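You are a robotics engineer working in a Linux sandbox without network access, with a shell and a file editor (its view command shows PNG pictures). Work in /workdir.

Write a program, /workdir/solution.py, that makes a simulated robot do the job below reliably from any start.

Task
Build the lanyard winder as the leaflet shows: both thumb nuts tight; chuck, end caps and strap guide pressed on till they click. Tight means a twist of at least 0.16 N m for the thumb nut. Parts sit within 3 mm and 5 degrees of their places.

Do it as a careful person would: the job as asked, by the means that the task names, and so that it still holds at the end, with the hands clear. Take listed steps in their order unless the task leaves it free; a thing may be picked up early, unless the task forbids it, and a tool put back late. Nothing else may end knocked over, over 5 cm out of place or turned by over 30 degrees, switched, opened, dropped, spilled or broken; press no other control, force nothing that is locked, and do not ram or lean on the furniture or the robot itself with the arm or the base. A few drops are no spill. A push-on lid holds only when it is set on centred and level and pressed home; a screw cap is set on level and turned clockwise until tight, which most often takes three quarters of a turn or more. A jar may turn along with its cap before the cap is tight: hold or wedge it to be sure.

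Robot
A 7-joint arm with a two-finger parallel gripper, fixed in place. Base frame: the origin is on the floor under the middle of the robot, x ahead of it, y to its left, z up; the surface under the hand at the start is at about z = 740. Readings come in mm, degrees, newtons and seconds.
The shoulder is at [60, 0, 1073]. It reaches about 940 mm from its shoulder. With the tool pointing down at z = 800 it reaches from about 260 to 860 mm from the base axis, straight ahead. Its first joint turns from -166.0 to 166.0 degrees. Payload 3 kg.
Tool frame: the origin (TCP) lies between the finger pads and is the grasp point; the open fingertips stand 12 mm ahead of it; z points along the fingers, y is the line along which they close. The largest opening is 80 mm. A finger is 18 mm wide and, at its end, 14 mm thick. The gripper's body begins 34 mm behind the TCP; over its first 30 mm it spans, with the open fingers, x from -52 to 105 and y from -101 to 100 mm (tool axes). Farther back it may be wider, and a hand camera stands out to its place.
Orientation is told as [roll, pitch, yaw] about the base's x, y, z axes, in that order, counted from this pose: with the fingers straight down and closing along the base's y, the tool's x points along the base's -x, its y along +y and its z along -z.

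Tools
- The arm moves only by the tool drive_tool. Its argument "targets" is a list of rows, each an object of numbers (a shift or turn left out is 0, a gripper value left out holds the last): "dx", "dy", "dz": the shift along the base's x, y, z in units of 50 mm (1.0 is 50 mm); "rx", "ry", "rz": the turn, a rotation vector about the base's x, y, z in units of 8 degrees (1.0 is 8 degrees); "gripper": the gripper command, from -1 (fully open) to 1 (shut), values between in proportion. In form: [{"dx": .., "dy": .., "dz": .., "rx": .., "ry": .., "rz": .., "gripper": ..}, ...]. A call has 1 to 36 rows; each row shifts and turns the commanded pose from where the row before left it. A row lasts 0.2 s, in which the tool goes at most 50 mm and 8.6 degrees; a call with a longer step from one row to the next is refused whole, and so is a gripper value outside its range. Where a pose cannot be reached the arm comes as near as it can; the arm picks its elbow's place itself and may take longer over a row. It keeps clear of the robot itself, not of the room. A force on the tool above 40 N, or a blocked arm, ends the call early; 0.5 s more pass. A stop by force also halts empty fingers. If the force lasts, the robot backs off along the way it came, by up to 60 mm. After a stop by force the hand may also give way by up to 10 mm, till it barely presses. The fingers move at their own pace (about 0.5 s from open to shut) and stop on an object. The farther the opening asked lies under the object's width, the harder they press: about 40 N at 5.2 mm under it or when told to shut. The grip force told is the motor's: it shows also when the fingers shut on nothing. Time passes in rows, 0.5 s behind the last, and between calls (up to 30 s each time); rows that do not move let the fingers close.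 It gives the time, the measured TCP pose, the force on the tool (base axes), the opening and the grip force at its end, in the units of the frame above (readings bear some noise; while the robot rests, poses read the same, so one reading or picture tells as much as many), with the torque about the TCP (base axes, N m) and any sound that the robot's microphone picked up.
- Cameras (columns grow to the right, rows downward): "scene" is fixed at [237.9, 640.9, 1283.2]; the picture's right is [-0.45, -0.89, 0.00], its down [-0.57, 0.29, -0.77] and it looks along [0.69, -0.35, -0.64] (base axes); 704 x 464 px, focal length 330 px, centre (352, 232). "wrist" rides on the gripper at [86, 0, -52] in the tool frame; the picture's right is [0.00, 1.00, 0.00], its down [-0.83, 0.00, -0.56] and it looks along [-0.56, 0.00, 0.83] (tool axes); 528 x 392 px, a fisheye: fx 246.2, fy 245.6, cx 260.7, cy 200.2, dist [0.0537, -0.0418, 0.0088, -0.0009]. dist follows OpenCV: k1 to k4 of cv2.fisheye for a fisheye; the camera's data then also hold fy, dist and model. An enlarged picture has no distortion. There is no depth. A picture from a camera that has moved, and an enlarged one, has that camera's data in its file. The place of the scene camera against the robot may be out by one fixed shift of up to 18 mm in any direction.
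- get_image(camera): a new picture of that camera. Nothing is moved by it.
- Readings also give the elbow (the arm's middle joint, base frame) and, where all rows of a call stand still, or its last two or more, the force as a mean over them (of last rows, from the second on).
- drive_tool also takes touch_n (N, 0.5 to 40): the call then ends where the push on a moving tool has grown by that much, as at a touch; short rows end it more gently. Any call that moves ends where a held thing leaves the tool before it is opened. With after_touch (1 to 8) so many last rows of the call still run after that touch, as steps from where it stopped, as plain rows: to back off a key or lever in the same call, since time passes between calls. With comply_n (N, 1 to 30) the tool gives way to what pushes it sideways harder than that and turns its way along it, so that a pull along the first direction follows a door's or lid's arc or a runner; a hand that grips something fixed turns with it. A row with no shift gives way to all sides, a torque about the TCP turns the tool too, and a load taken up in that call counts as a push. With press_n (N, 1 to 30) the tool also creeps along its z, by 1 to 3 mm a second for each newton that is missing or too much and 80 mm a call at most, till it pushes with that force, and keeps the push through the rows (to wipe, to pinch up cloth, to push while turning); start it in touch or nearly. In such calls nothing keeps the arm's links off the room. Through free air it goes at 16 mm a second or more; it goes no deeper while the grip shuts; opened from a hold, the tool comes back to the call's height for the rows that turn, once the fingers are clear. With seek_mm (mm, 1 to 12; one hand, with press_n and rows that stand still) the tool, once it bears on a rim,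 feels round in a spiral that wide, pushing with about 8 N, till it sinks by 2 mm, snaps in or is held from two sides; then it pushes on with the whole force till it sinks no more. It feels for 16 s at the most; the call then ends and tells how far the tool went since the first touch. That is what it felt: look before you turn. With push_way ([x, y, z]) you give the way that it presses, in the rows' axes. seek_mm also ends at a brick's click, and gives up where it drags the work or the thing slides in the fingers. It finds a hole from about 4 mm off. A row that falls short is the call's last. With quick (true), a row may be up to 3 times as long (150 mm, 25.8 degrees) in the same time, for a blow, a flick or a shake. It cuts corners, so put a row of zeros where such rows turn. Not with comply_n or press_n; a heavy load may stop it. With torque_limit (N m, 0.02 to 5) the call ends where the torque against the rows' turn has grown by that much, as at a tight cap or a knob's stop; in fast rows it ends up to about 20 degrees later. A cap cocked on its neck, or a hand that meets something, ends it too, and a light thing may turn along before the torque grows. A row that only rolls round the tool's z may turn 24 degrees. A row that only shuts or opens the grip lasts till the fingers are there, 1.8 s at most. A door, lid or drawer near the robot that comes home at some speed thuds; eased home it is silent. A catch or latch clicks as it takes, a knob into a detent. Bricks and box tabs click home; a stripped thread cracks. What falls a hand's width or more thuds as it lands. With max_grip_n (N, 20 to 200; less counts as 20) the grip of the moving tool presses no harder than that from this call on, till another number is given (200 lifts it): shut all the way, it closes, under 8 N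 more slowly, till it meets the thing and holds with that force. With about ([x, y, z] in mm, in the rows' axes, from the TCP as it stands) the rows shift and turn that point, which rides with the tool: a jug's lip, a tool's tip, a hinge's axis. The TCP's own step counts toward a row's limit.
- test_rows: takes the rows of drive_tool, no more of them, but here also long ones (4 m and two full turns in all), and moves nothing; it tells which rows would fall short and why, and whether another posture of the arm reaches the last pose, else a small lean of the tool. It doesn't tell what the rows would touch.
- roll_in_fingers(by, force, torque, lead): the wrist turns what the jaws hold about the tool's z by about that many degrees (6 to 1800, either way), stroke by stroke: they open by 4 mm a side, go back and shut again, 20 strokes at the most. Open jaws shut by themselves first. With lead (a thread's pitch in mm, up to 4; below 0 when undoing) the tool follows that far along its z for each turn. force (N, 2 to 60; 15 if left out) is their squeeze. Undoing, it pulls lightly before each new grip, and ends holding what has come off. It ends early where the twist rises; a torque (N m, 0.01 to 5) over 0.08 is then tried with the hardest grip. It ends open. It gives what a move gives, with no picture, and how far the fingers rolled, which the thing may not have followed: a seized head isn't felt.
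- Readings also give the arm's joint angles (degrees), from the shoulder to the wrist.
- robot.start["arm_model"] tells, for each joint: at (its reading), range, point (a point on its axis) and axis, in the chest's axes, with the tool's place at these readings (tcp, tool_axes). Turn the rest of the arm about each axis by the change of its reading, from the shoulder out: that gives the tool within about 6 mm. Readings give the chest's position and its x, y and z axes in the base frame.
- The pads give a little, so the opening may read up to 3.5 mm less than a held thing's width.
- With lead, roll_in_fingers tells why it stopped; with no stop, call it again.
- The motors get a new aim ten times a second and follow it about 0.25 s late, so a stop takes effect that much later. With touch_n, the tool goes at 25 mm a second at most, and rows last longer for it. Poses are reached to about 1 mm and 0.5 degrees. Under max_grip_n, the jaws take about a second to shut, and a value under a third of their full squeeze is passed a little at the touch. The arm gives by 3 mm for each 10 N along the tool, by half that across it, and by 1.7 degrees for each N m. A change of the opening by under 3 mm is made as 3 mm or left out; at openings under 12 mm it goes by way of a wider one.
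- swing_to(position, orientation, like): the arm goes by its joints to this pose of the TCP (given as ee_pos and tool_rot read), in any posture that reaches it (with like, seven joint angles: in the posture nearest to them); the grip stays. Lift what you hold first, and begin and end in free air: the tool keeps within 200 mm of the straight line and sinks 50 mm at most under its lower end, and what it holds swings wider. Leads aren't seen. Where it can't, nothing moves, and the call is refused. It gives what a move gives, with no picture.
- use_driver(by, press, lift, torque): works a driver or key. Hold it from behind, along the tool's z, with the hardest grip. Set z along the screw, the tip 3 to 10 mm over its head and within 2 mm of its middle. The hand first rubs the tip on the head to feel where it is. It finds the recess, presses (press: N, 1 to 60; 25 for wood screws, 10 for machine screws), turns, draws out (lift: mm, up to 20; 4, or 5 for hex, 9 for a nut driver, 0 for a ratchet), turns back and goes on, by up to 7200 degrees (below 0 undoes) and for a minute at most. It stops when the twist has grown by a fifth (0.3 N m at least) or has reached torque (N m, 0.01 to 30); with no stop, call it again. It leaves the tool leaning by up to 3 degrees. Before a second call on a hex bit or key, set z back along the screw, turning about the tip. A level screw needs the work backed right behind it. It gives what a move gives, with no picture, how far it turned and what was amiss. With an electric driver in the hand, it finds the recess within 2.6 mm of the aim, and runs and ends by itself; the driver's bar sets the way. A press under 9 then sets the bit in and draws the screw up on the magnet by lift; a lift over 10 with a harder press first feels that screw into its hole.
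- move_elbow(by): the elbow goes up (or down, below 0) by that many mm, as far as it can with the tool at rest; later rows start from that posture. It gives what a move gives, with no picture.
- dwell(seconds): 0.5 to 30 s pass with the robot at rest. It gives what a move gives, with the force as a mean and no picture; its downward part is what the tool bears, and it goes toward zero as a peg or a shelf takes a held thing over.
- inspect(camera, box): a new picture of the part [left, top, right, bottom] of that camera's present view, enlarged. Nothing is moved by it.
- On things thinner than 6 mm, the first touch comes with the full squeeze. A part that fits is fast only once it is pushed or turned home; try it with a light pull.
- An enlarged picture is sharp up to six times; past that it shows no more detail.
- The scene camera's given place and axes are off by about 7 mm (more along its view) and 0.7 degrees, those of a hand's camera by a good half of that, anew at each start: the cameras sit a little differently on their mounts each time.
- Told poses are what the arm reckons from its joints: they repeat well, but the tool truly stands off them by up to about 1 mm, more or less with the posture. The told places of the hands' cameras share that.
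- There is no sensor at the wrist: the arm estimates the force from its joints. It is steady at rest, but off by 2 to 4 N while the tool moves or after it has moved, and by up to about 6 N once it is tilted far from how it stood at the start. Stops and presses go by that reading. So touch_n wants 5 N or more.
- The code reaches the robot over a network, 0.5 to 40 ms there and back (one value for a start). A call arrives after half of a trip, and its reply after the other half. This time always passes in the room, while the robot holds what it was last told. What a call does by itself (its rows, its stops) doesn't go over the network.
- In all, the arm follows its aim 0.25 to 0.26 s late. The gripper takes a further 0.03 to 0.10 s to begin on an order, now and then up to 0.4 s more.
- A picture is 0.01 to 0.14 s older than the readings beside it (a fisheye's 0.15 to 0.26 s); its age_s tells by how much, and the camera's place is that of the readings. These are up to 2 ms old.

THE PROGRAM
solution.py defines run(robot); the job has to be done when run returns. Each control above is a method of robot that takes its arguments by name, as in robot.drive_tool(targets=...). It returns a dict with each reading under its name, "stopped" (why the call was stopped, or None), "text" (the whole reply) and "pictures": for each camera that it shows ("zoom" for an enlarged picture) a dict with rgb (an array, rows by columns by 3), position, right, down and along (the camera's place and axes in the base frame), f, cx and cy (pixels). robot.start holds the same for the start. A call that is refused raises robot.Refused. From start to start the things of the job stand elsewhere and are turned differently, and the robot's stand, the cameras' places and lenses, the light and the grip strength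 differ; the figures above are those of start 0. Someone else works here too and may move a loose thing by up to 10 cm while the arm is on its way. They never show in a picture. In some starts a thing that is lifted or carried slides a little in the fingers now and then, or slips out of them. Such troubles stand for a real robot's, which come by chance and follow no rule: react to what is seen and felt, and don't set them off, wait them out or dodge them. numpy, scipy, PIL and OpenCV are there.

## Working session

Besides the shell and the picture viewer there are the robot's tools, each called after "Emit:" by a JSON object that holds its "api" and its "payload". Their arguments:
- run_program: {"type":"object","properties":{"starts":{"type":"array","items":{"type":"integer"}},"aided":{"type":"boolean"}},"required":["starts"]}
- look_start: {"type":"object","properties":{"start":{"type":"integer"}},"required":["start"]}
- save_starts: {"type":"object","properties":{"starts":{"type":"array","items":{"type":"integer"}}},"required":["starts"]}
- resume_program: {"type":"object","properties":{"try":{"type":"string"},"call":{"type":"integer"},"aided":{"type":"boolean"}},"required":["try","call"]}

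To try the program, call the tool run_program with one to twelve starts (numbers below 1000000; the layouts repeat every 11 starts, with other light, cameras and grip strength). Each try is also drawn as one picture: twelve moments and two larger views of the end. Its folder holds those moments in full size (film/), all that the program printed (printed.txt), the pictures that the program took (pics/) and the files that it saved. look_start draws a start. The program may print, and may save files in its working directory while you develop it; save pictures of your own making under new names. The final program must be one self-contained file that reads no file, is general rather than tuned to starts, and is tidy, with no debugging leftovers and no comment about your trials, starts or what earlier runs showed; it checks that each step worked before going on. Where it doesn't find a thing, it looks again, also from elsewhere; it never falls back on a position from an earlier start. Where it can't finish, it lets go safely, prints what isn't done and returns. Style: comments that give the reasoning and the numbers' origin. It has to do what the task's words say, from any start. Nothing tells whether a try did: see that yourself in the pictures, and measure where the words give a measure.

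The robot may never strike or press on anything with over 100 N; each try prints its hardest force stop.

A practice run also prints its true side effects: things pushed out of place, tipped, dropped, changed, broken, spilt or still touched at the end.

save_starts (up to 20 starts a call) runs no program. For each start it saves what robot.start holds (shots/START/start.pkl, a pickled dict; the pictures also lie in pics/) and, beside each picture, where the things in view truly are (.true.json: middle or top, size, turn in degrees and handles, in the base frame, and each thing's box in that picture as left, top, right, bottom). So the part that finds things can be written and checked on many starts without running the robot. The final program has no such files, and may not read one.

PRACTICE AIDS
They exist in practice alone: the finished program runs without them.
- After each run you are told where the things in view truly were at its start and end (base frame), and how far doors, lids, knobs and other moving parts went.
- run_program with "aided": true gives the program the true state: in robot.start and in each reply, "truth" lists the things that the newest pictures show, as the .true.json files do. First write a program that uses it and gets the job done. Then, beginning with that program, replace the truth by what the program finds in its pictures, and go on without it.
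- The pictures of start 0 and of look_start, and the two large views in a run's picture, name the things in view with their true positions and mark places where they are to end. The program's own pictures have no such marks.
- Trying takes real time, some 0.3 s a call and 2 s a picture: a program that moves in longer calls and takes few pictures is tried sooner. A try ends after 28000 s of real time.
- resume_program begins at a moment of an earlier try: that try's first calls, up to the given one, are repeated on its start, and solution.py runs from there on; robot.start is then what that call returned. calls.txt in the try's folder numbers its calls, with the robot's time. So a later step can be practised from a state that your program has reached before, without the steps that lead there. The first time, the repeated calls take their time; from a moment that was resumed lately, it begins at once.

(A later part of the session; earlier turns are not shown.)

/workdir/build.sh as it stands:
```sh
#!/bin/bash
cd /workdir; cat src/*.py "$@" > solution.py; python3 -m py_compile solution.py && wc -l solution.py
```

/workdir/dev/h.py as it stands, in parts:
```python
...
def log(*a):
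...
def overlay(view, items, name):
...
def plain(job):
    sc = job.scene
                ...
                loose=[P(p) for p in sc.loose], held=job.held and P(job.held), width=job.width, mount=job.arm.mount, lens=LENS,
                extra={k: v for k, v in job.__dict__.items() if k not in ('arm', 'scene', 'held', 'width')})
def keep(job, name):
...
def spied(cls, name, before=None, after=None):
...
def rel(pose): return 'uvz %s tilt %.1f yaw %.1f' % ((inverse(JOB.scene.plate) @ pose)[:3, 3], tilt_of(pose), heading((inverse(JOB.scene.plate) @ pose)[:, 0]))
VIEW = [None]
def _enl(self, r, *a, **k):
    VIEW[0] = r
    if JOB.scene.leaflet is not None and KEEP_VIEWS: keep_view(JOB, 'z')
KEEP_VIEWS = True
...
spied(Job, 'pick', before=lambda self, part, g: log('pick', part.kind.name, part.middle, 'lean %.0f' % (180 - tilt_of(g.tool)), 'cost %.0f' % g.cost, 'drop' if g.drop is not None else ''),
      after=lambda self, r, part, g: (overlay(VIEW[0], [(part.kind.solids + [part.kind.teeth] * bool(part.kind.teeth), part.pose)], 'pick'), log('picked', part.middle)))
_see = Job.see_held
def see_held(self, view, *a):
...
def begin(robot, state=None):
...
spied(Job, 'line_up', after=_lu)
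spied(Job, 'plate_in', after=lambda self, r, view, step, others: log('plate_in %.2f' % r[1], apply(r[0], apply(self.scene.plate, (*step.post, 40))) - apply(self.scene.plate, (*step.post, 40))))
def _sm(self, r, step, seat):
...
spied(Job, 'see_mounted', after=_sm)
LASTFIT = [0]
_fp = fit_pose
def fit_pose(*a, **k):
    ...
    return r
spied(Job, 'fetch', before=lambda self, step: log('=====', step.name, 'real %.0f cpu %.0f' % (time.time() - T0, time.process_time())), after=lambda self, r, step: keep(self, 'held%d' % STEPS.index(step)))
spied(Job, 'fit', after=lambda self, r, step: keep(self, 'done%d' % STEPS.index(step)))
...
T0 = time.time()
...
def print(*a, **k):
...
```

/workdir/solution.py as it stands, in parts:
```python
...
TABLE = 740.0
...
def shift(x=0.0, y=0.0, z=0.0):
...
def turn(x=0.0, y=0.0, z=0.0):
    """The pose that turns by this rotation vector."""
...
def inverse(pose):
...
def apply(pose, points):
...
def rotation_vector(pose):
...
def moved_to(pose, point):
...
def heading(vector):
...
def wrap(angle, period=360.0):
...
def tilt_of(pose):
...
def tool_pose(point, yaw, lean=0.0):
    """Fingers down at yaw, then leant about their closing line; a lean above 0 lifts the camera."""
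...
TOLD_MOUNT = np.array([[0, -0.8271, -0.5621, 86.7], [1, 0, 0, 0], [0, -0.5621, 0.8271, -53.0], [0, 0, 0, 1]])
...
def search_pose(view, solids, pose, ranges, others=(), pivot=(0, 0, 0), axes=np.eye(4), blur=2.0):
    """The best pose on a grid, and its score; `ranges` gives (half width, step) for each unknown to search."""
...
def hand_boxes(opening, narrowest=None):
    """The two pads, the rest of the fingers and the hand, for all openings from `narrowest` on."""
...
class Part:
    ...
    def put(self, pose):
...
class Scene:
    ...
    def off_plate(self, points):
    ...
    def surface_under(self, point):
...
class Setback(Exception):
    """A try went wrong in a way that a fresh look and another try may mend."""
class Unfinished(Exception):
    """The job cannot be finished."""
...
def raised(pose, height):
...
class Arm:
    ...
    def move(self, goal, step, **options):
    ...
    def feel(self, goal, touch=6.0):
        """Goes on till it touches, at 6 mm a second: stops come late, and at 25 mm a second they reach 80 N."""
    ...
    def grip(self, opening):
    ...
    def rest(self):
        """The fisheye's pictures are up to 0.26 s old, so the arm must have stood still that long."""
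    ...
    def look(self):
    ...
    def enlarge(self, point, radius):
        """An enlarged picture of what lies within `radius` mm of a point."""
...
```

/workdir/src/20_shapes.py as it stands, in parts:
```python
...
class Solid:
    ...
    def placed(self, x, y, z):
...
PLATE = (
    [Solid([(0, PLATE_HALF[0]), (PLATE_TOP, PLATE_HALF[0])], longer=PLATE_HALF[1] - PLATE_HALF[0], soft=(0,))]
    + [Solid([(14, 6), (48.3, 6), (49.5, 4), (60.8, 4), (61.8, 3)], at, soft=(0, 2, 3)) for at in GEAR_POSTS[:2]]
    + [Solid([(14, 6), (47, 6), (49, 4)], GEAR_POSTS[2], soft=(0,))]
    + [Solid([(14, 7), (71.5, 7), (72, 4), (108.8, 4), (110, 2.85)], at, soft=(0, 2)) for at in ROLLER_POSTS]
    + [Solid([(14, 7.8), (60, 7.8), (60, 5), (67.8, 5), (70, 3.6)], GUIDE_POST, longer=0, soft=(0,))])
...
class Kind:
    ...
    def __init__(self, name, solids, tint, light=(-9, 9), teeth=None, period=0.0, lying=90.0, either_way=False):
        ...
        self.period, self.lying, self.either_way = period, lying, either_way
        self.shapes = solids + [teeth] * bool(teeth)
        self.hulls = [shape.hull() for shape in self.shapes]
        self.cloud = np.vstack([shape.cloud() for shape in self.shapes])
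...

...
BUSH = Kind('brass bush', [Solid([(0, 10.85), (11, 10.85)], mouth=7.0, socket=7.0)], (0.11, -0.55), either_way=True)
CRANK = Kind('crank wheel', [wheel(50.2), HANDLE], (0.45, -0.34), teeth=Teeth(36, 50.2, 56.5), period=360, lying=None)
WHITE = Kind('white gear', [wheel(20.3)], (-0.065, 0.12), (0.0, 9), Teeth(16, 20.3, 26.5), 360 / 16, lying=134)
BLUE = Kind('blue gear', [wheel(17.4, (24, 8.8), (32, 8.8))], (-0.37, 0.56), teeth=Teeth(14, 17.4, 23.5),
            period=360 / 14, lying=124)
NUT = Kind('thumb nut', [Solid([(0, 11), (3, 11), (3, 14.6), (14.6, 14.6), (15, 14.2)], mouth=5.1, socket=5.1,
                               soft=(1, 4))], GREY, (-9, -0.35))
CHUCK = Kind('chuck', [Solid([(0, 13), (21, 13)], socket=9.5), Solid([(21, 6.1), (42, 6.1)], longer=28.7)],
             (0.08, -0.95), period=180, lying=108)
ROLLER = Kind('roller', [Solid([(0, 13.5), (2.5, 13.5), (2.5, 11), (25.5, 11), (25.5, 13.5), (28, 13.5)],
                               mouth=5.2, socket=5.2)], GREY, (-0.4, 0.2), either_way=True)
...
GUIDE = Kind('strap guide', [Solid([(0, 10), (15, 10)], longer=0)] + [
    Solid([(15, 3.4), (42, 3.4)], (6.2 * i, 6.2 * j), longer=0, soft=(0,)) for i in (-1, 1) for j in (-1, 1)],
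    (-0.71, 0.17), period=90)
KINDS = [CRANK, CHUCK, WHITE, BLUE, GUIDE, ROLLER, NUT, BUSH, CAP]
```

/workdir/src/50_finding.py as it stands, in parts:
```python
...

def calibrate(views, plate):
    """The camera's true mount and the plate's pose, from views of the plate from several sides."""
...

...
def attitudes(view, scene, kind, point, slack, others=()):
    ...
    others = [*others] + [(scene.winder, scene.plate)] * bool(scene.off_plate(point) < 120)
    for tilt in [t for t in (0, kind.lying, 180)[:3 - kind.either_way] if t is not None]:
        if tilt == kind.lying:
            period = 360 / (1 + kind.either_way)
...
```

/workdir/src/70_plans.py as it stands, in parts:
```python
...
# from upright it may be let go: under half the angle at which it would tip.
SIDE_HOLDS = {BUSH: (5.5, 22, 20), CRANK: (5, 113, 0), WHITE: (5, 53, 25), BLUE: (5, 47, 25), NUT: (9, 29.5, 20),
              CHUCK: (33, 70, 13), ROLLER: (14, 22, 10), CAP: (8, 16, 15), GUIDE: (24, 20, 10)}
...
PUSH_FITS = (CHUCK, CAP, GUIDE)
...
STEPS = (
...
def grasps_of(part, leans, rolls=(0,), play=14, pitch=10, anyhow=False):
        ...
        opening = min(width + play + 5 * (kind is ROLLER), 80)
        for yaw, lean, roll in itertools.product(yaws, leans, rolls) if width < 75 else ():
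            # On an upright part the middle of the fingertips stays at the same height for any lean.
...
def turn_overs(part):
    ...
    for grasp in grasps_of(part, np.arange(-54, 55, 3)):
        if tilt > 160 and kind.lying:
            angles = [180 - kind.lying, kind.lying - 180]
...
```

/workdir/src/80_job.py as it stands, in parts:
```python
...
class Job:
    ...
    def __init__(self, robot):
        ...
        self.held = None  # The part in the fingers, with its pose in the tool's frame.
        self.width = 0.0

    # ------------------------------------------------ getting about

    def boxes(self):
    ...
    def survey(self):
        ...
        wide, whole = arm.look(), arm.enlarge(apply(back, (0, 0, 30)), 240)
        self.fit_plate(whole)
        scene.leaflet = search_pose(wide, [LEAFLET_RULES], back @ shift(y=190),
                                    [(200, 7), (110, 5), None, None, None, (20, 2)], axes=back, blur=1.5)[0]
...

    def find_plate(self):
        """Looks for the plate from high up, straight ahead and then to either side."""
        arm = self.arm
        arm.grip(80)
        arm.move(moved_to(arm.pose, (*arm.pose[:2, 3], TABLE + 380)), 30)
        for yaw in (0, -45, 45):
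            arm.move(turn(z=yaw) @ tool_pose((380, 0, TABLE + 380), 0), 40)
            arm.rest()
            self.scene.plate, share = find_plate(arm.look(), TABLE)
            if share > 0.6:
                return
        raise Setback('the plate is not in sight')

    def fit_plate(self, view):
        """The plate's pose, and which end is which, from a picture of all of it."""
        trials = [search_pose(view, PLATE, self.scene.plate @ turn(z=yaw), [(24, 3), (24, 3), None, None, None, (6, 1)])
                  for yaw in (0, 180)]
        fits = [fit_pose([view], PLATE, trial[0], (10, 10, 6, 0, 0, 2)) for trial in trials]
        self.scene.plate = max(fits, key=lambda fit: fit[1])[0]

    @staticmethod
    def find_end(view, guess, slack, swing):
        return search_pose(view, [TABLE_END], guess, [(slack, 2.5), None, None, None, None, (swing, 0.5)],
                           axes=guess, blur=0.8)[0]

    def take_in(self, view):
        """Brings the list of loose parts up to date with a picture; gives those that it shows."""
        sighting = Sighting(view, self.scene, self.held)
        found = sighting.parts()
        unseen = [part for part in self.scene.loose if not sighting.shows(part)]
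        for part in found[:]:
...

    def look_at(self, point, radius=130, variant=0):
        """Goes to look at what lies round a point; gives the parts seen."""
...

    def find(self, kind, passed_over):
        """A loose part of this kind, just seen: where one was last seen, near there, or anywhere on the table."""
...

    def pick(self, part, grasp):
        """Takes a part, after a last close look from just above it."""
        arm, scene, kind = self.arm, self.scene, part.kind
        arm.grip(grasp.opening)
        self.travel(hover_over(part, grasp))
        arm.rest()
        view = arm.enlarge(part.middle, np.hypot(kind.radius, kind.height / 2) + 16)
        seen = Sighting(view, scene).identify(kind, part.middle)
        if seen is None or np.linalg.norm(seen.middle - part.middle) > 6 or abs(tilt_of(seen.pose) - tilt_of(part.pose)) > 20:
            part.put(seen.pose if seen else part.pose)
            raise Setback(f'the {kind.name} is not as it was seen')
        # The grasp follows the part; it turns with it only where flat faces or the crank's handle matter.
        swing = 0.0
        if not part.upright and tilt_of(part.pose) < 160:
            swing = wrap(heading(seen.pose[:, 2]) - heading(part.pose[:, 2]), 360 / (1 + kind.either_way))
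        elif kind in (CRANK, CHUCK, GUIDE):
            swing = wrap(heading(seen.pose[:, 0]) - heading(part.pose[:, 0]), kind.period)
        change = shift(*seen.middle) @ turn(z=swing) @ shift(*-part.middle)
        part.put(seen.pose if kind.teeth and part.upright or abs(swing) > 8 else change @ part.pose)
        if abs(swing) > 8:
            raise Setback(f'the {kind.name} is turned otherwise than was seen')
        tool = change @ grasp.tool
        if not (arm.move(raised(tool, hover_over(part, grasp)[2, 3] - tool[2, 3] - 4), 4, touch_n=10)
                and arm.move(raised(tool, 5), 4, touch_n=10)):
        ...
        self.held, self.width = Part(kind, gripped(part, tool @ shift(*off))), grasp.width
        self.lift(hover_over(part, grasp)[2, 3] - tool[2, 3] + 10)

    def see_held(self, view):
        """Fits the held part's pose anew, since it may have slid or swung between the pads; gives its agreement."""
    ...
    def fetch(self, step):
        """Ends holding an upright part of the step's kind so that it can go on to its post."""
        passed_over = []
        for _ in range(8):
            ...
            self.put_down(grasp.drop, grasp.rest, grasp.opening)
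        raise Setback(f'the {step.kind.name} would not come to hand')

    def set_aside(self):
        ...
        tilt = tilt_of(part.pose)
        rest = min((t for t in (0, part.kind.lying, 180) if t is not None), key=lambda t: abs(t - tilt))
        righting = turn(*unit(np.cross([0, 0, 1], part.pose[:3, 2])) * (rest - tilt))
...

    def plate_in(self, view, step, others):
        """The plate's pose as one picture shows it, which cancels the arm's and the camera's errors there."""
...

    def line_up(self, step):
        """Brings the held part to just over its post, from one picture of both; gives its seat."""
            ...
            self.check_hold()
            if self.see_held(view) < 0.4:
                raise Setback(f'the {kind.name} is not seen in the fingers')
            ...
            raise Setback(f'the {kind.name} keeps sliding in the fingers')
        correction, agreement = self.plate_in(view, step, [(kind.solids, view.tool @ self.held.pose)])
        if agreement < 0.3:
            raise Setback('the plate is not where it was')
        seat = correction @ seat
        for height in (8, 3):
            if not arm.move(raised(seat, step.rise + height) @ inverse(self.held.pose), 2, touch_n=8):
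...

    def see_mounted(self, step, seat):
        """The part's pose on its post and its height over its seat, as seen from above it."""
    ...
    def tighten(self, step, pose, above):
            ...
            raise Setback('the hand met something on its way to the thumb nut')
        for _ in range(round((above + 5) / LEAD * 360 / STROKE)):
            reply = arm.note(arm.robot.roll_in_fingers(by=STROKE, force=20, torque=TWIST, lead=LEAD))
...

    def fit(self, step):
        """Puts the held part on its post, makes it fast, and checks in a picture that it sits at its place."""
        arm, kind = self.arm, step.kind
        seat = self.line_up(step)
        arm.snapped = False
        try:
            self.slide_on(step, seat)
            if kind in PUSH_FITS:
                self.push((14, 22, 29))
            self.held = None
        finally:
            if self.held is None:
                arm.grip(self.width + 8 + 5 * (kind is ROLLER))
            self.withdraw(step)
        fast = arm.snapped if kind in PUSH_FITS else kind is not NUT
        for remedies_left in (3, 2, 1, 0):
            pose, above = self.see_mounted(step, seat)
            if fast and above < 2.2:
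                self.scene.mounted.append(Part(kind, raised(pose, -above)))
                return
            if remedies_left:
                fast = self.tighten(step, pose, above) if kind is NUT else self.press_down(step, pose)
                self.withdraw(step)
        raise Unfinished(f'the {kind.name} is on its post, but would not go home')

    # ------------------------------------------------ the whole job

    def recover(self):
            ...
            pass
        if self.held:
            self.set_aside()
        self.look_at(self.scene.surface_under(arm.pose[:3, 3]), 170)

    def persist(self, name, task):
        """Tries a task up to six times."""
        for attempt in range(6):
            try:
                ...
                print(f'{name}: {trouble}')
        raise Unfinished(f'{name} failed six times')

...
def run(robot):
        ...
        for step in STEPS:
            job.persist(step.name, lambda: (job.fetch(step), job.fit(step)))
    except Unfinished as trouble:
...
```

```bash
cd /workdir && python - <<'E'
p='src/50_finding.py'; s=open(p).read()
s=s.replace("    for tilt in [t for t in (0, kind.lying, 180)[:3 - kind.either_way] if t is not None]:\n","    for tilt in kind.tilts:\n")
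open(p,'w').write(s)
p='src/20_shapes.py'; s=open(p).read()
s=s.replace("        self.shapes = solids + [teeth] * bool(teeth)\n","        self.tilts = (0, lying, 180)[:3 - either_way] if lying else (0,)\n        self.shapes = solids + [teeth] * bool(teeth)\n")
open(p,'w').write(s)
p='src/70_plans.py'; s=open(p).read()
s=s.replace("CRANK: (5, 113, 0), ","").replace("        if tilt > 160 and kind.lying:","        if tilt > 160:")
s=s.replace("""SIDE_HOLDS = {BUSH: (5.5, 22, 20), WHITE: (5, 53, 25), BLUE: (5, 47, 25), NUT: (9, 29.5, 20),
              CHUCK: (33, 70, 13), ROLLER""","""SIDE_HOLDS = {BUSH: (5.5, 22, 20), WHITE: (5, 53, 25), BLUE: (5, 47, 25), NUT: (9, 29.5, 20), CHUCK: (33, 70, 13),
              ROLLER""")
s=s.replace("itertools.product(yaws, leans, rolls) if width < 75 else ():","itertools.product(yaws, leans, rolls):")
open(p,'w').write(s)

p='src/80_job.py'; s=open(p).read()
s=s.replace('''        self.width = 0.0

''','''        self.width = 0.0
        self.tried = None  # The last step whose part has been brought over its post.

''',1)
a=s.index('    def find_plate(self):'); b=s.index('    @staticmethod')
s=s[:a]+'''    def find_plate(self):
        """Looks for the plate from high up, straight ahead and then to either side."""
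        arm, finds = self.arm, []
        arm.grip(80)
        arm.move(moved_to(arm.pose, (*arm.pose[:2, 3], TABLE + 380)), 30)
        for yaw in (0, -45, 45):
            arm.move(turn(z=yaw) @ tool_pose((380, 0, TABLE + 380), 0), 40)
            arm.rest()
            finds.append(find_plate(arm.look(), TABLE))
            if finds[-1][1] > 0.65:
                break
        self.scene.plate, share = max(finds, key=lambda find: find[1])
        if share < 0.25:
            raise Setback('the plate is not in sight')

    def check_plate(self):
        """Makes sure that the winder stands where it stood; if it doesn't, finds it anew."""
        arm, scene = self.arm, self.scene
        middle = apply(scene.plate, (0, 0, 30))
        if not self.go_to_see(middle, 400):
            return
        view = arm.enlarge(middle, 260)
        if winder_in(view, scene, (0, 0), [])[1] < 0.3:
            plate, agreement = fit_plate(view, scene.winder, find_plate(arm.look(), scene.table)[0])
            if agreement > 0.4:
                for part in scene.mounted:
                    part.put(plate @ inverse(scene.plate) @ part.pose)
                scene.plate = plate

'''+s[b:]
s=s.replace("        self.fit_plate(whole)\n","        scene.plate = fit_plate(whole, PLATE, scene.plate)[0]\n")
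a=s.index('    def look_at('); b=s.index('    def find(self')
s=s[:a]+'''    def go_to_see(self, point, distance, variant=0):
        """Brings the camera to rest where it sees a point; tells whether there is such a place."""
        for pose in viewpoints(self.scene, point, distance, self.boxes(), variant):
            if route(self.scene, self.arm.pose, pose, self.boxes()) is not None:
                self.travel(pose)
                self.arm.rest()
                return True
        return False

    def look_at(self, point, radius=130, variant=0):
        """Goes to look at what lies round a point; gives the parts seen."""
        return self.take_in(self.arm.enlarge(point, radius)) if self.go_to_see(point, 2.2 * radius, variant) else []

'''+s[b:]
a=s.index('    def pick(self'); b=s.index('        tool = change @ grasp.tool')
s=s[:a]+'''    def pick(self, part, grasp):
        """Takes a part, unless a last close look shows that it lies otherwise; tells whether it is held."""
        arm, scene, kind = self.arm, self.scene, part.kind
        arm.grip(grasp.opening)
        self.travel(hover_over(part, grasp))
        arm.rest()
        view = arm.enlarge(part.middle, np.hypot(kind.radius, kind.height / 2) + 16)
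        pose, edges, _ = max(attitudes(view, scene, kind, part.middle, 6), key=lambda fit: fit[1] - fit[2])
        # From this close a part's edges agree by 0.55 or more, and chance edges by 0.35 at most.
        if edges < 0.42:
            raise Setback(f'the {kind.name} is no longer where it was seen')
        # The grasp follows the part; it turns with it only where flat faces or the crank's handle matter.
        swing = 0.0
        if not part.upright and tilt_of(part.pose) < 160:
            swing = wrap(heading(pose[:, 2]) - heading(part.pose[:, 2]), 360 / (1 + kind.either_way))
        elif kind in (CRANK, CHUCK, GUIDE):
            swing = wrap(heading(pose[:, 0]) - heading(part.pose[:, 0]), kind.period)
        if abs(swing) > 8 or abs(tilt_of(pose) - tilt_of(part.pose)) > 20:
            part.put(pose)
            return False
        change = shift(*apply(pose, kind.middle)) @ turn(z=swing) @ shift(*-part.middle)
        part.put(pose if kind.teeth and part.upright else change @ part.pose)
'''+s[b:]
s=s.replace('''        self.lift(hover_over(part, grasp)[2, 3] - tool[2, 3] + 10)
''','''        self.lift(hover_over(part, grasp)[2, 3] - tool[2, 3] + 10)
        return True
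''')
a=s.index('        passed_over = []'); b=s.index("        raise Setback(f'the {step.kind.name} would not come to hand')")
s=s[:a]+'''        passed_over, part = [], None
        for _ in range(10):
            part = part or self.find(step.kind, passed_over)
            if part is None:
                raise Setback(f'no {step.kind.name} can be found or reached')
            grasp = plan(self.scene, part, step)
            if grasp is None:
                passed_over.append(part.middle)
            elif not self.pick(part, grasp):
                continue
            elif grasp.drop is None:
                return
            else:
                self.put_down(grasp.drop, grasp.rest, grasp.opening)
            part = None
'''+s[b:]
s=s.replace("rest = min((t for t in (0, part.kind.lying, 180) if t is not None), key=lambda t: abs(t - tilt))","rest = min(part.kind.tilts, key=lambda other: abs(other - tilt))")
a=s.index('    def plate_in('); b=s.index('    def line_up(')
s=s[:a]+s[b:]
s=s.replace("            if self.see_held(view) < 0.4:","            if self.see_held(view) < 0.28:")
s=s.replace('''        correction, agreement = self.plate_in(view, step, [(kind.solids, view.tool @ self.held.pose)])
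        if agreement < 0.3:
            raise Setback('the plate is not where it was')
        seat = correction @ seat
''','''        plate, agreement = winder_in(view, self.scene, step.post, [(kind.solids, view.tool @ self.held.pose)])
        if agreement < 0.3:
            raise Setback('the winder is not where it was')
        seat = plate @ inverse(self.scene.plate) @ seat
''')
a=s.index('    def see_mounted('); b=s.index('        for _ in range(round((above + 5)')
s=s[:a]+'''    def put_on(self, step):
        """Puts the held part on its post, pushes it home if it has a catch, and lets go."""
        arm, kind = self.arm, step.kind
        self.tried = step
        seat = self.line_up(step)
        arm.snapped = False
        try:
            self.slide_on(step, seat)
            if kind in PUSH_FITS:
                self.push((14, 22, 29))
            self.held = None
        finally:
            if self.held is None:
                arm.grip(self.width + 8 + 5 * (kind is ROLLER))
            self.withdraw(step)

    def see_mounted(self, step):
        """The part's pose on its post and its height over its seat; None if three looks don't show it there."""
        arm, kind = self.arm, step.kind
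        point = apply(self.scene.plate, (*step.post, step.foot + kind.height / 2))
        for variant in range(3):
            if variant == 0 and np.linalg.norm(arm.pose[:3, 3] - point) < 70:
                arm.grip(max(arm.opening, 50))
                arm.rest()
            elif not self.go_to_see(point, 200, variant):
                continue
            pose, above, agreement = seen_on_post(arm.enlarge(point, kind.radius + 40), self.scene, step)
            # A part that is there agrees by 0.55 or more, a bare post by 0.2 at most.
            if agreement > 0.36:
                return pose, above
        return None

    def come_down_to(self, step, tool):
        """Brings the empty hand to a pose on the step's post from straight above; tells whether the way was free."""
        top = self.scene.table + max(step.entry, step.foot + step.kind.height) + 10 * (step.kind is NUT)
        self.travel(raised(tool, max(top + 22 - tool[2, 3], 5)))
        return self.arm.move(tool, 3, touch_n=8)

    def press_down(self, step, pose):
        """Presses on a part's top with the fingertips, harder than the pads can hold it; tells whether it got to."""
        arm, kind = self.arm, step.kind
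        opening = 0 if kind in PUSH_FITS else 10 if kind is ROLLER else 14
        tool = best_turn(self.scene, step, tool_pose(apply(pose, (0, 0, kind.height + 12.2)), heading(pose[:, 0])),
                         hand_boxes(opening))
        if tool is None:
            raise Setback(f'there is no room to press on the {kind.name}')
        arm.grip(opening)
        if not self.come_down_to(step, raised(tool, 5)):
            return False
        # No catch takes more than about 25 N, so a part that has borne 36 N without a sound was home already.
        arm.snapped = False
        arm.feel(raised(tool, -3))
        self.push((20, 30, 36) if kind in PUSH_FITS else (25,))
        return True

    def tighten(self, step, pose, above):
        """Screws down a nut that stands `above` mm over its seat; tells whether the twist rose to TWIST."""
        arm = self.arm
        # Held 17 mm over its foot, the fingers' wider part passes over the crank's handle. Their tips
        # don't, so the strokes keep to a third of a turn that has room for the open jaws.
        home = tool_pose(apply(pose, (0, 0, 17 - above)), heading(self.scene.plate[:, 0]))
        start = best_turn(self.scene, step, home, hand_boxes(46, 29.5), STROKE)
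        if start is None:
            raise Setback('there is no room to turn the thumb nut')
        arm.grip(42)
        if not self.come_down_to(step, raised(start, above)):
            return False
'''+s[b:]
a=s.index('    def fit(self, step):'); b=s.index('    # ------------------------------------------------ the whole job')
s=s[:a]+'''    def fit(self, step):
        """Gets a part on to its post, makes it fast, and checks in a picture that it sits at its place."""
        kind = step.kind
        # After a setback over the post, the part may have come down on it all the same.
        if self.tried is not step or self.see_mounted(step) is None:
            self.fetch(step)
            self.put_on(step)
        fast = self.arm.snapped if kind in PUSH_FITS else kind is not NUT
        for remedies_left in (3, 2, 1, 0):
            seen = self.see_mounted(step)
            if seen is None:
                raise Setback(f'the {kind.name} is not on its post')
            pose, above = seen
            # The picture gives the height to 0.8 mm, and 3 mm are allowed.
            if fast and above < 2.2:
                self.scene.mounted.append(Part(kind, raised(pose, -above)))
                self.scene.winder += [solid.placed(*step.post, step.foot) for solid in kind.solids]
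                self.arm.snapped = False
                return
            if remedies_left:
                fast = self.tighten(step, pose, above) if kind is NUT else self.press_down(step, pose)
                self.withdraw(step)
        raise Unfinished(f'the {kind.name} is on its post, but would not go home')

'''+s[b:]
s=s.replace('''        if self.held:
            self.set_aside()
        self.look_at(self.scene.surface_under(arm.pose[:3, 3]), 170)
''','''        spot = self.scene.surface_under(arm.pose[:3, 3])
        if self.scene.off_plate(spot) < 0:
            self.check_plate()
        if self.held:
            self.set_aside()
        self.look_at(spot, 170)
''')
s=s.replace('"""Tries a task up to six times."""','"""Tries a task up to eight times."""').replace("for attempt in range(6):","for attempt in range(8):").replace("failed six times","failed eight times")
s=s.replace("job.persist(step.name, lambda: (job.fetch(step), job.fit(step)))","job.persist(step.name, lambda: job.fit(step))")
open(p,'w').write(s)

p='src/50_finding.py'; s=open(p).read()
s=s.replace('''def calibrate(views, plate):''','''def fit_plate(view, solids, rough):
    """The plate's pose, with its ends the right way round, from a picture of all of it; and its agreement."""
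    trials = [search_pose(view, solids, rough @ turn(z=yaw), [(24, 3), (24, 3), None, None, None, (6, 1)]) for yaw in (0, 180)]
    return max((fit_pose([view], solids, trial[0], (10, 10, 6, 0, 0, 2)) for trial in trials), key=lambda fit: fit[1])


def calibrate(views, plate):''')
open(p,'w').write(s)

p='dev/h.py'; s=open(p).read()
a=s.index("spied(Job, 'plate_in'"); b=s.index("LASTFIT = [0]")
s=s[:a]+'''_wi = winder_in
def winder_in(view, scene, post, others):
    r = _wi(view, scene, post, others)
    log('winder_in %.2f' % r[1], apply(inverse(scene.plate) @ r[0], (*post, 40)) - (*post, 40))
    return r
_so = seen_on_post
def seen_on_post(view, scene, step):
    r = _so(view, scene, step)
    log('see_mounted', rel(r[0]), 'above %.2f' % r[1], 'agree %.2f' % r[2]); overlay(VIEW[0], [(step.kind.shapes, r[0])], 'seat')
    return r
_cal = calibrate
def calibrate(views, plate):
    r = _cal(views, plate)
    log('calibrate %d views %.2f' % (len(views), r[2]), np.r_[(inverse(TOLD_MOUNT) @ r[0])[:3, 3], rotation_vector(inverse(TOLD_MOUNT) @ r[0])])
    return r
_fpl = find_plate
def find_plate(view, table):
    r = _fpl(view, table); log('find_plate %.2f' % r[1], r[0][:2, 3]); return r
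'''+s[b:]
s=s.replace("log('picked', part.middle)","log('picked', r, part.middle)")
s=s.replace("spied(Job, 'fetch', before=lambda self, step: log('=====', step.name, 'real %.0f cpu %.0f' % (time.time() - T0, time.process_time())), after=","spied(Job, 'fit', before=lambda self, step: log('=====', step.name, 'real %.0f cpu %.0f' % (time.time() - T0, time.process_time())))\nspied(Job, 'fetch', after=")
s=s.replace("extra={k: v for k, v in job.__dict__.items() if k not in ('arm', 'scene', 'held', 'width')}","extra={}")
s=s.replace("    if JOB.scene.leaflet is not None and KEEP_VIEWS:","    if KEEP_VIEWS:")
open(p,'w').write(s)
E
cat dev/t6.py; ./build.sh dev/h.py; python -m pyflakes solution.py 2>&1 | head
```

```text
exec(open('dev/lib.py').read())
from collections import defaultdict
st=defaultdict(list)
for S in map(int,sys.argv[1:]):
    d=survey(S); sc,M=scene_of(S); tp=[Part(k,T) for k,T in truth_parts(truth(S))]; ims=[]
    for n in ('sur0','sur1','sur2','sur3','whole'):
        t=time.time(); v=View(d[n],M,80); g=Sighting(v,sc); ps=g.parts(); msg=''
        for p in ps:
            m=[q for q in tp if q.kind is p.kind and np.linalg.norm(q.middle-p.middle)<6]
            if not m or abs(tilt_of(p.pose)-tilt_of(m[0].pose))>5: msg+=' FALSE %s %s t%d %.2f;'%(p.kind.name,p.middle,tilt_of(p.pose),p.score)
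            else:
                dy=wrap(heading(p.pose[:,0 if p.upright else 2])-heading(m[0].pose[:,0 if p.upright else 2]),p.kind.period if p.upright else 360) if p.kind.period else 0
                st[p.kind.name].append([p.score,g.colour_match(p.kind,p.pose),np.linalg.norm((p.middle-m[0].middle)[:2]),dy])
        for q in tp:
            if g.shows(q) and not any(q.kind is p.kind and np.linalg.norm(q.middle-p.middle)<6 for p in ps): msg+=' MISS %s %s;'%(q.kind.name,q.middle)
        if msg or n=='sur2': print(S,n,len(ps),'%.1fs'%(time.time()-t),msg)
        im=draw(v,[(p.kind.solids+[p.kind.teeth]*bool(p.kind.teeth),p.pose) for p in ps]); im[~g.open]//=2; ims.append(im)
    sheet(ims,3,'a')
for k,a in st.items():
    a=np.array(a); print('%-12s'%k,len(a),'min',a.min(0),'med',np.median(a,0),'max',a.max(0))
1941 solution.py
python3.13: No module named pyflakes
```

```bash
cd /workdir && (python dev/t6.py 11 12 13 14 15 16 > /tmp/a.txt) & cd /workdir && python dev/t6.py 17 18 19 20 21 > /tmp/b.txt; wait; cat /tmp/a.txt /tmp/b.txt | cut -c1-250
cat > dev/tour.py <<'E'

def run(robot):
    job = begin(robot); arm = job.arm; scene = job.scene
    job.persist('survey', job.survey)
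    print('found', [sum(p.kind is k for p in scene.loose) for k in KINDS], 'low', [(p.kind.name, round(p.score, 2)) for p in scene.loose if p.score < 0.9])
    for kind in KINDS:
        step = next(s for s in STEPS if s.kind is kind)
        try:
            n = SPY.n
            part = job.find(kind, [])
            if part is None: print('NONE', kind.name); continue
            gs = roomy(scene, part, grasps_of(part, np.arange(-45, 46, 15), anyhow=True))
            if not gs: print('nograsp', kind.name); continue
            arm.grip(gs[0].opening); job.travel(hover_over(part, gs[0])); arm.rest()
            view = arm.enlarge(part.middle, np.hypot(kind.radius, kind.height / 2) + 16)
            pose, edges, _ = max(attitudes(view, scene, kind, part.middle, 6), key=lambda fit: fit[1] - fit[2])
            log('hover', kind.name, part.middle, round(edges, 2), round(tilt_of(pose)))
            if edges < 0.55 or abs(tilt_of(pose) - tilt_of(part.pose)) > 20 or SPY.n - n > 16 or part.score < 0.9:
                print(kind.name, 'score %.2f hover %.2f' % (part.score, edges), round(tilt_of(part.pose)), round(tilt_of(pose)), 'calls', SPY.n - n)
        except Setback as e: print(kind.name, 'setback', e)
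E
./build.sh dev/h.py dev/tour.py
```

```text
11 sur2 9 1.3s 
11 sur3 7 1.5s  FALSE thumb nut [ 386.56 -168.21  746.76] t180 0.97;
12 sur1 8 1.4s  FALSE blue gear [415.91 379.4  756.31] t180 0.95;
12 sur2 9 1.6s  MISS brass bush [437. 208. 745.];
12 whole 6 1.4s  FALSE strap guide [ 749.75 -118.22  750.32] t90 0.86;
13 sur0 6 1.2s  FALSE blue gear [ 716.91 -171.66  756.3 ] t180 0.84; FALSE roller [621.25 -77.67 754.3 ] t0 1.10; MISS white gear [621. -78. 752.];
13 sur1 8 1.4s  MISS brass bush [ 593. -134.  745.];
13 sur2 9 1.6s 
13 whole 6 1.8s  MISS roller [ 506. -632.  754.];
14 sur2 11 1.9s  FALSE thumb nut [ 530.95 -982.58  747.95] t0 1.13; MISS brass bush [ 398. -309.  745.];
14 sur3 11 2.3s  FALSE thumb nut [ 648.99 -862.53  747.93] t0 0.88;
14 whole 9 2.2s  FALSE end cap [ 452.04 -699.98  747.44] t180 1.11;
15 sur0 4 2.9s  MISS crank wheel [824. 417. 765.];
15 sur2 10 2.0s  MISS brass bush [441.  11. 745.];
15 whole 8 1.6s  FALSE thumb nut [ 583.31 -206.54  754.42] t90 0.89; MISS roller [ 785. -166.  754.];
16 sur0 6 2.5s  FALSE brass bush [459.99 300.67 750.51] t90 1.12; FALSE brass bush [741.67 242.1  750.51] t90 1.10;
16 sur1 7 2.1s  MISS brass bush [459. 293. 745.];
16 sur2 12 1.7s 
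16 whole 7 1.1s  FALSE end cap [731.16  19.55 746.65] t180 1.09;
crank wheel  9 min [ 0.84  0.39  0.07 -0.75] med [ 1.05  0.85  1.22 -0.  ] max [1.12 0.88 2.06 0.75]
white gear   11 min [ 1.06  0.67  0.33 -1.31] med [ 1.12  0.77  0.5  -0.19] max [1.16 0.84 2.19 0.87]
blue gear    12 min [ 0.79  0.71  0.43 -1.71] med [0.98 0.77 1.08 0.18] max [1.07 0.83 1.86 2.07]
brass bush   44 min [1.03 0.31 0.19 0.  ] med [1.29 0.8  0.89 0.  ] max [1.39 0.89 2.26 0.  ]
thumb nut    26 min [1.24 0.65 0.19 0.  ] med [1.31 0.81 1.05 0.  ] max [1.36 0.89 2.45 0.  ]
end cap      47 min [1.08 0.61 0.18 0.  ] med [1.22 0.76 1.09 0.  ] max [1.32 0.88 2.54 0.  ]
strap guide  11 min [   0.89    0.76    0.23 -179.32] med [1.13 0.79 1.08 0.2 ] max [1.3  0.87 1.82 2.24]
roller       42 min [0.8  0.17 0.05 0.  ] med [1.16 0.8  1.28 0.  ] max [1.4  0.98 4.22 0.  ]
chuck        11 min [ 1.15  0.82  0.26 -0.49] med [1.21 0.91 1.13 0.04] max [1.3  0.94 1.72 0.42]
17 sur2 11 2.1s  FALSE thumb nut [1011.87 -227.08  754.11] t89 0.91; FALSE end cap [ 831.51 -190.94  747.5 ] t89 1.03;
17 whole 7 1.5s  FALSE end cap [ 832.38 -192.03  746.51] t0 1.08;
18 sur2 12 1.7s  FALSE strap guide [ 671.34 -292.66  749.8 ] t89 0.83;
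19 sur1 6 1.5s  MISS brass bush [625. -52. 745.]; MISS brass bush [ 553. -131.  745.];
19 sur2 11 1.9s 
20 sur1 7 1.0s  MISS brass bush [501.  84. 745.];
20 sur2 10 1.9s 
21 sur0 6 1.5s  FALSE white gear [372.16 293.04 757.78] t134 0.87;
21 sur2 10 2.1s 
21 sur3 7 1.2s  FALSE strap guide [ 658.06 -212.08  761.15] t180 1.04; MISS strap guide [ 657. -211.  750.];
21 whole 8 1.4s  FALSE brass bush [ 741.16 -203.22  751.02] t90 1.00; FALSE end cap [748.5  403.63 748.15] t89 0.79;
crank wheel  10 min [ 0.92  0.46  0.2  -0.5 ] med [ 1.08  0.82  0.57 -0.  ] max [1.16 0.87 2.07 0.25]
white gear   11 min [ 1.07  0.6   0.59 -0.88] med [1.11 0.77 0.8  0.25] max [1.25 0.85 1.33 1.62]
blue gear    10 min [ 0.89  0.72  0.39 -1.79] med [ 0.92  0.76  0.67 -0.25] max [1.18 0.84 1.87 2.71]
brass bush   37 min [0.99 0.23 0.19 0.  ] med [1.28 0.79 0.97 0.  ] max [1.38 0.9  2.62 0.  ]
strap guide  8 min [   1.03    0.74    0.26 -177.68] med [1.13 0.79 0.73 0.18] max [1.2  0.82 1.57 0.83]
roller       40 min [0.9  0.63 0.15 0.  ] med [1.17 0.78 1.51 0.  ] max [1.3  0.97 3.41 0.  ]
thumb nut    26 min [1.22 0.61 0.37 0.  ] med [1.31 0.77 1.21 0.  ] max [1.39 0.93 1.95 0.  ]
end cap      34 min [1.08 0.65 0.16 0.  ] med [1.22 0.77 1.28 0.  ] max [1.35 0.88 2.2  0.  ]
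chuck        8 min [ 1.14  0.8   0.33 -0.51] med [1.2  0.88 0.85 0.17] max [1.28 0.96 2.45 1.01]
1961 solution.py
```

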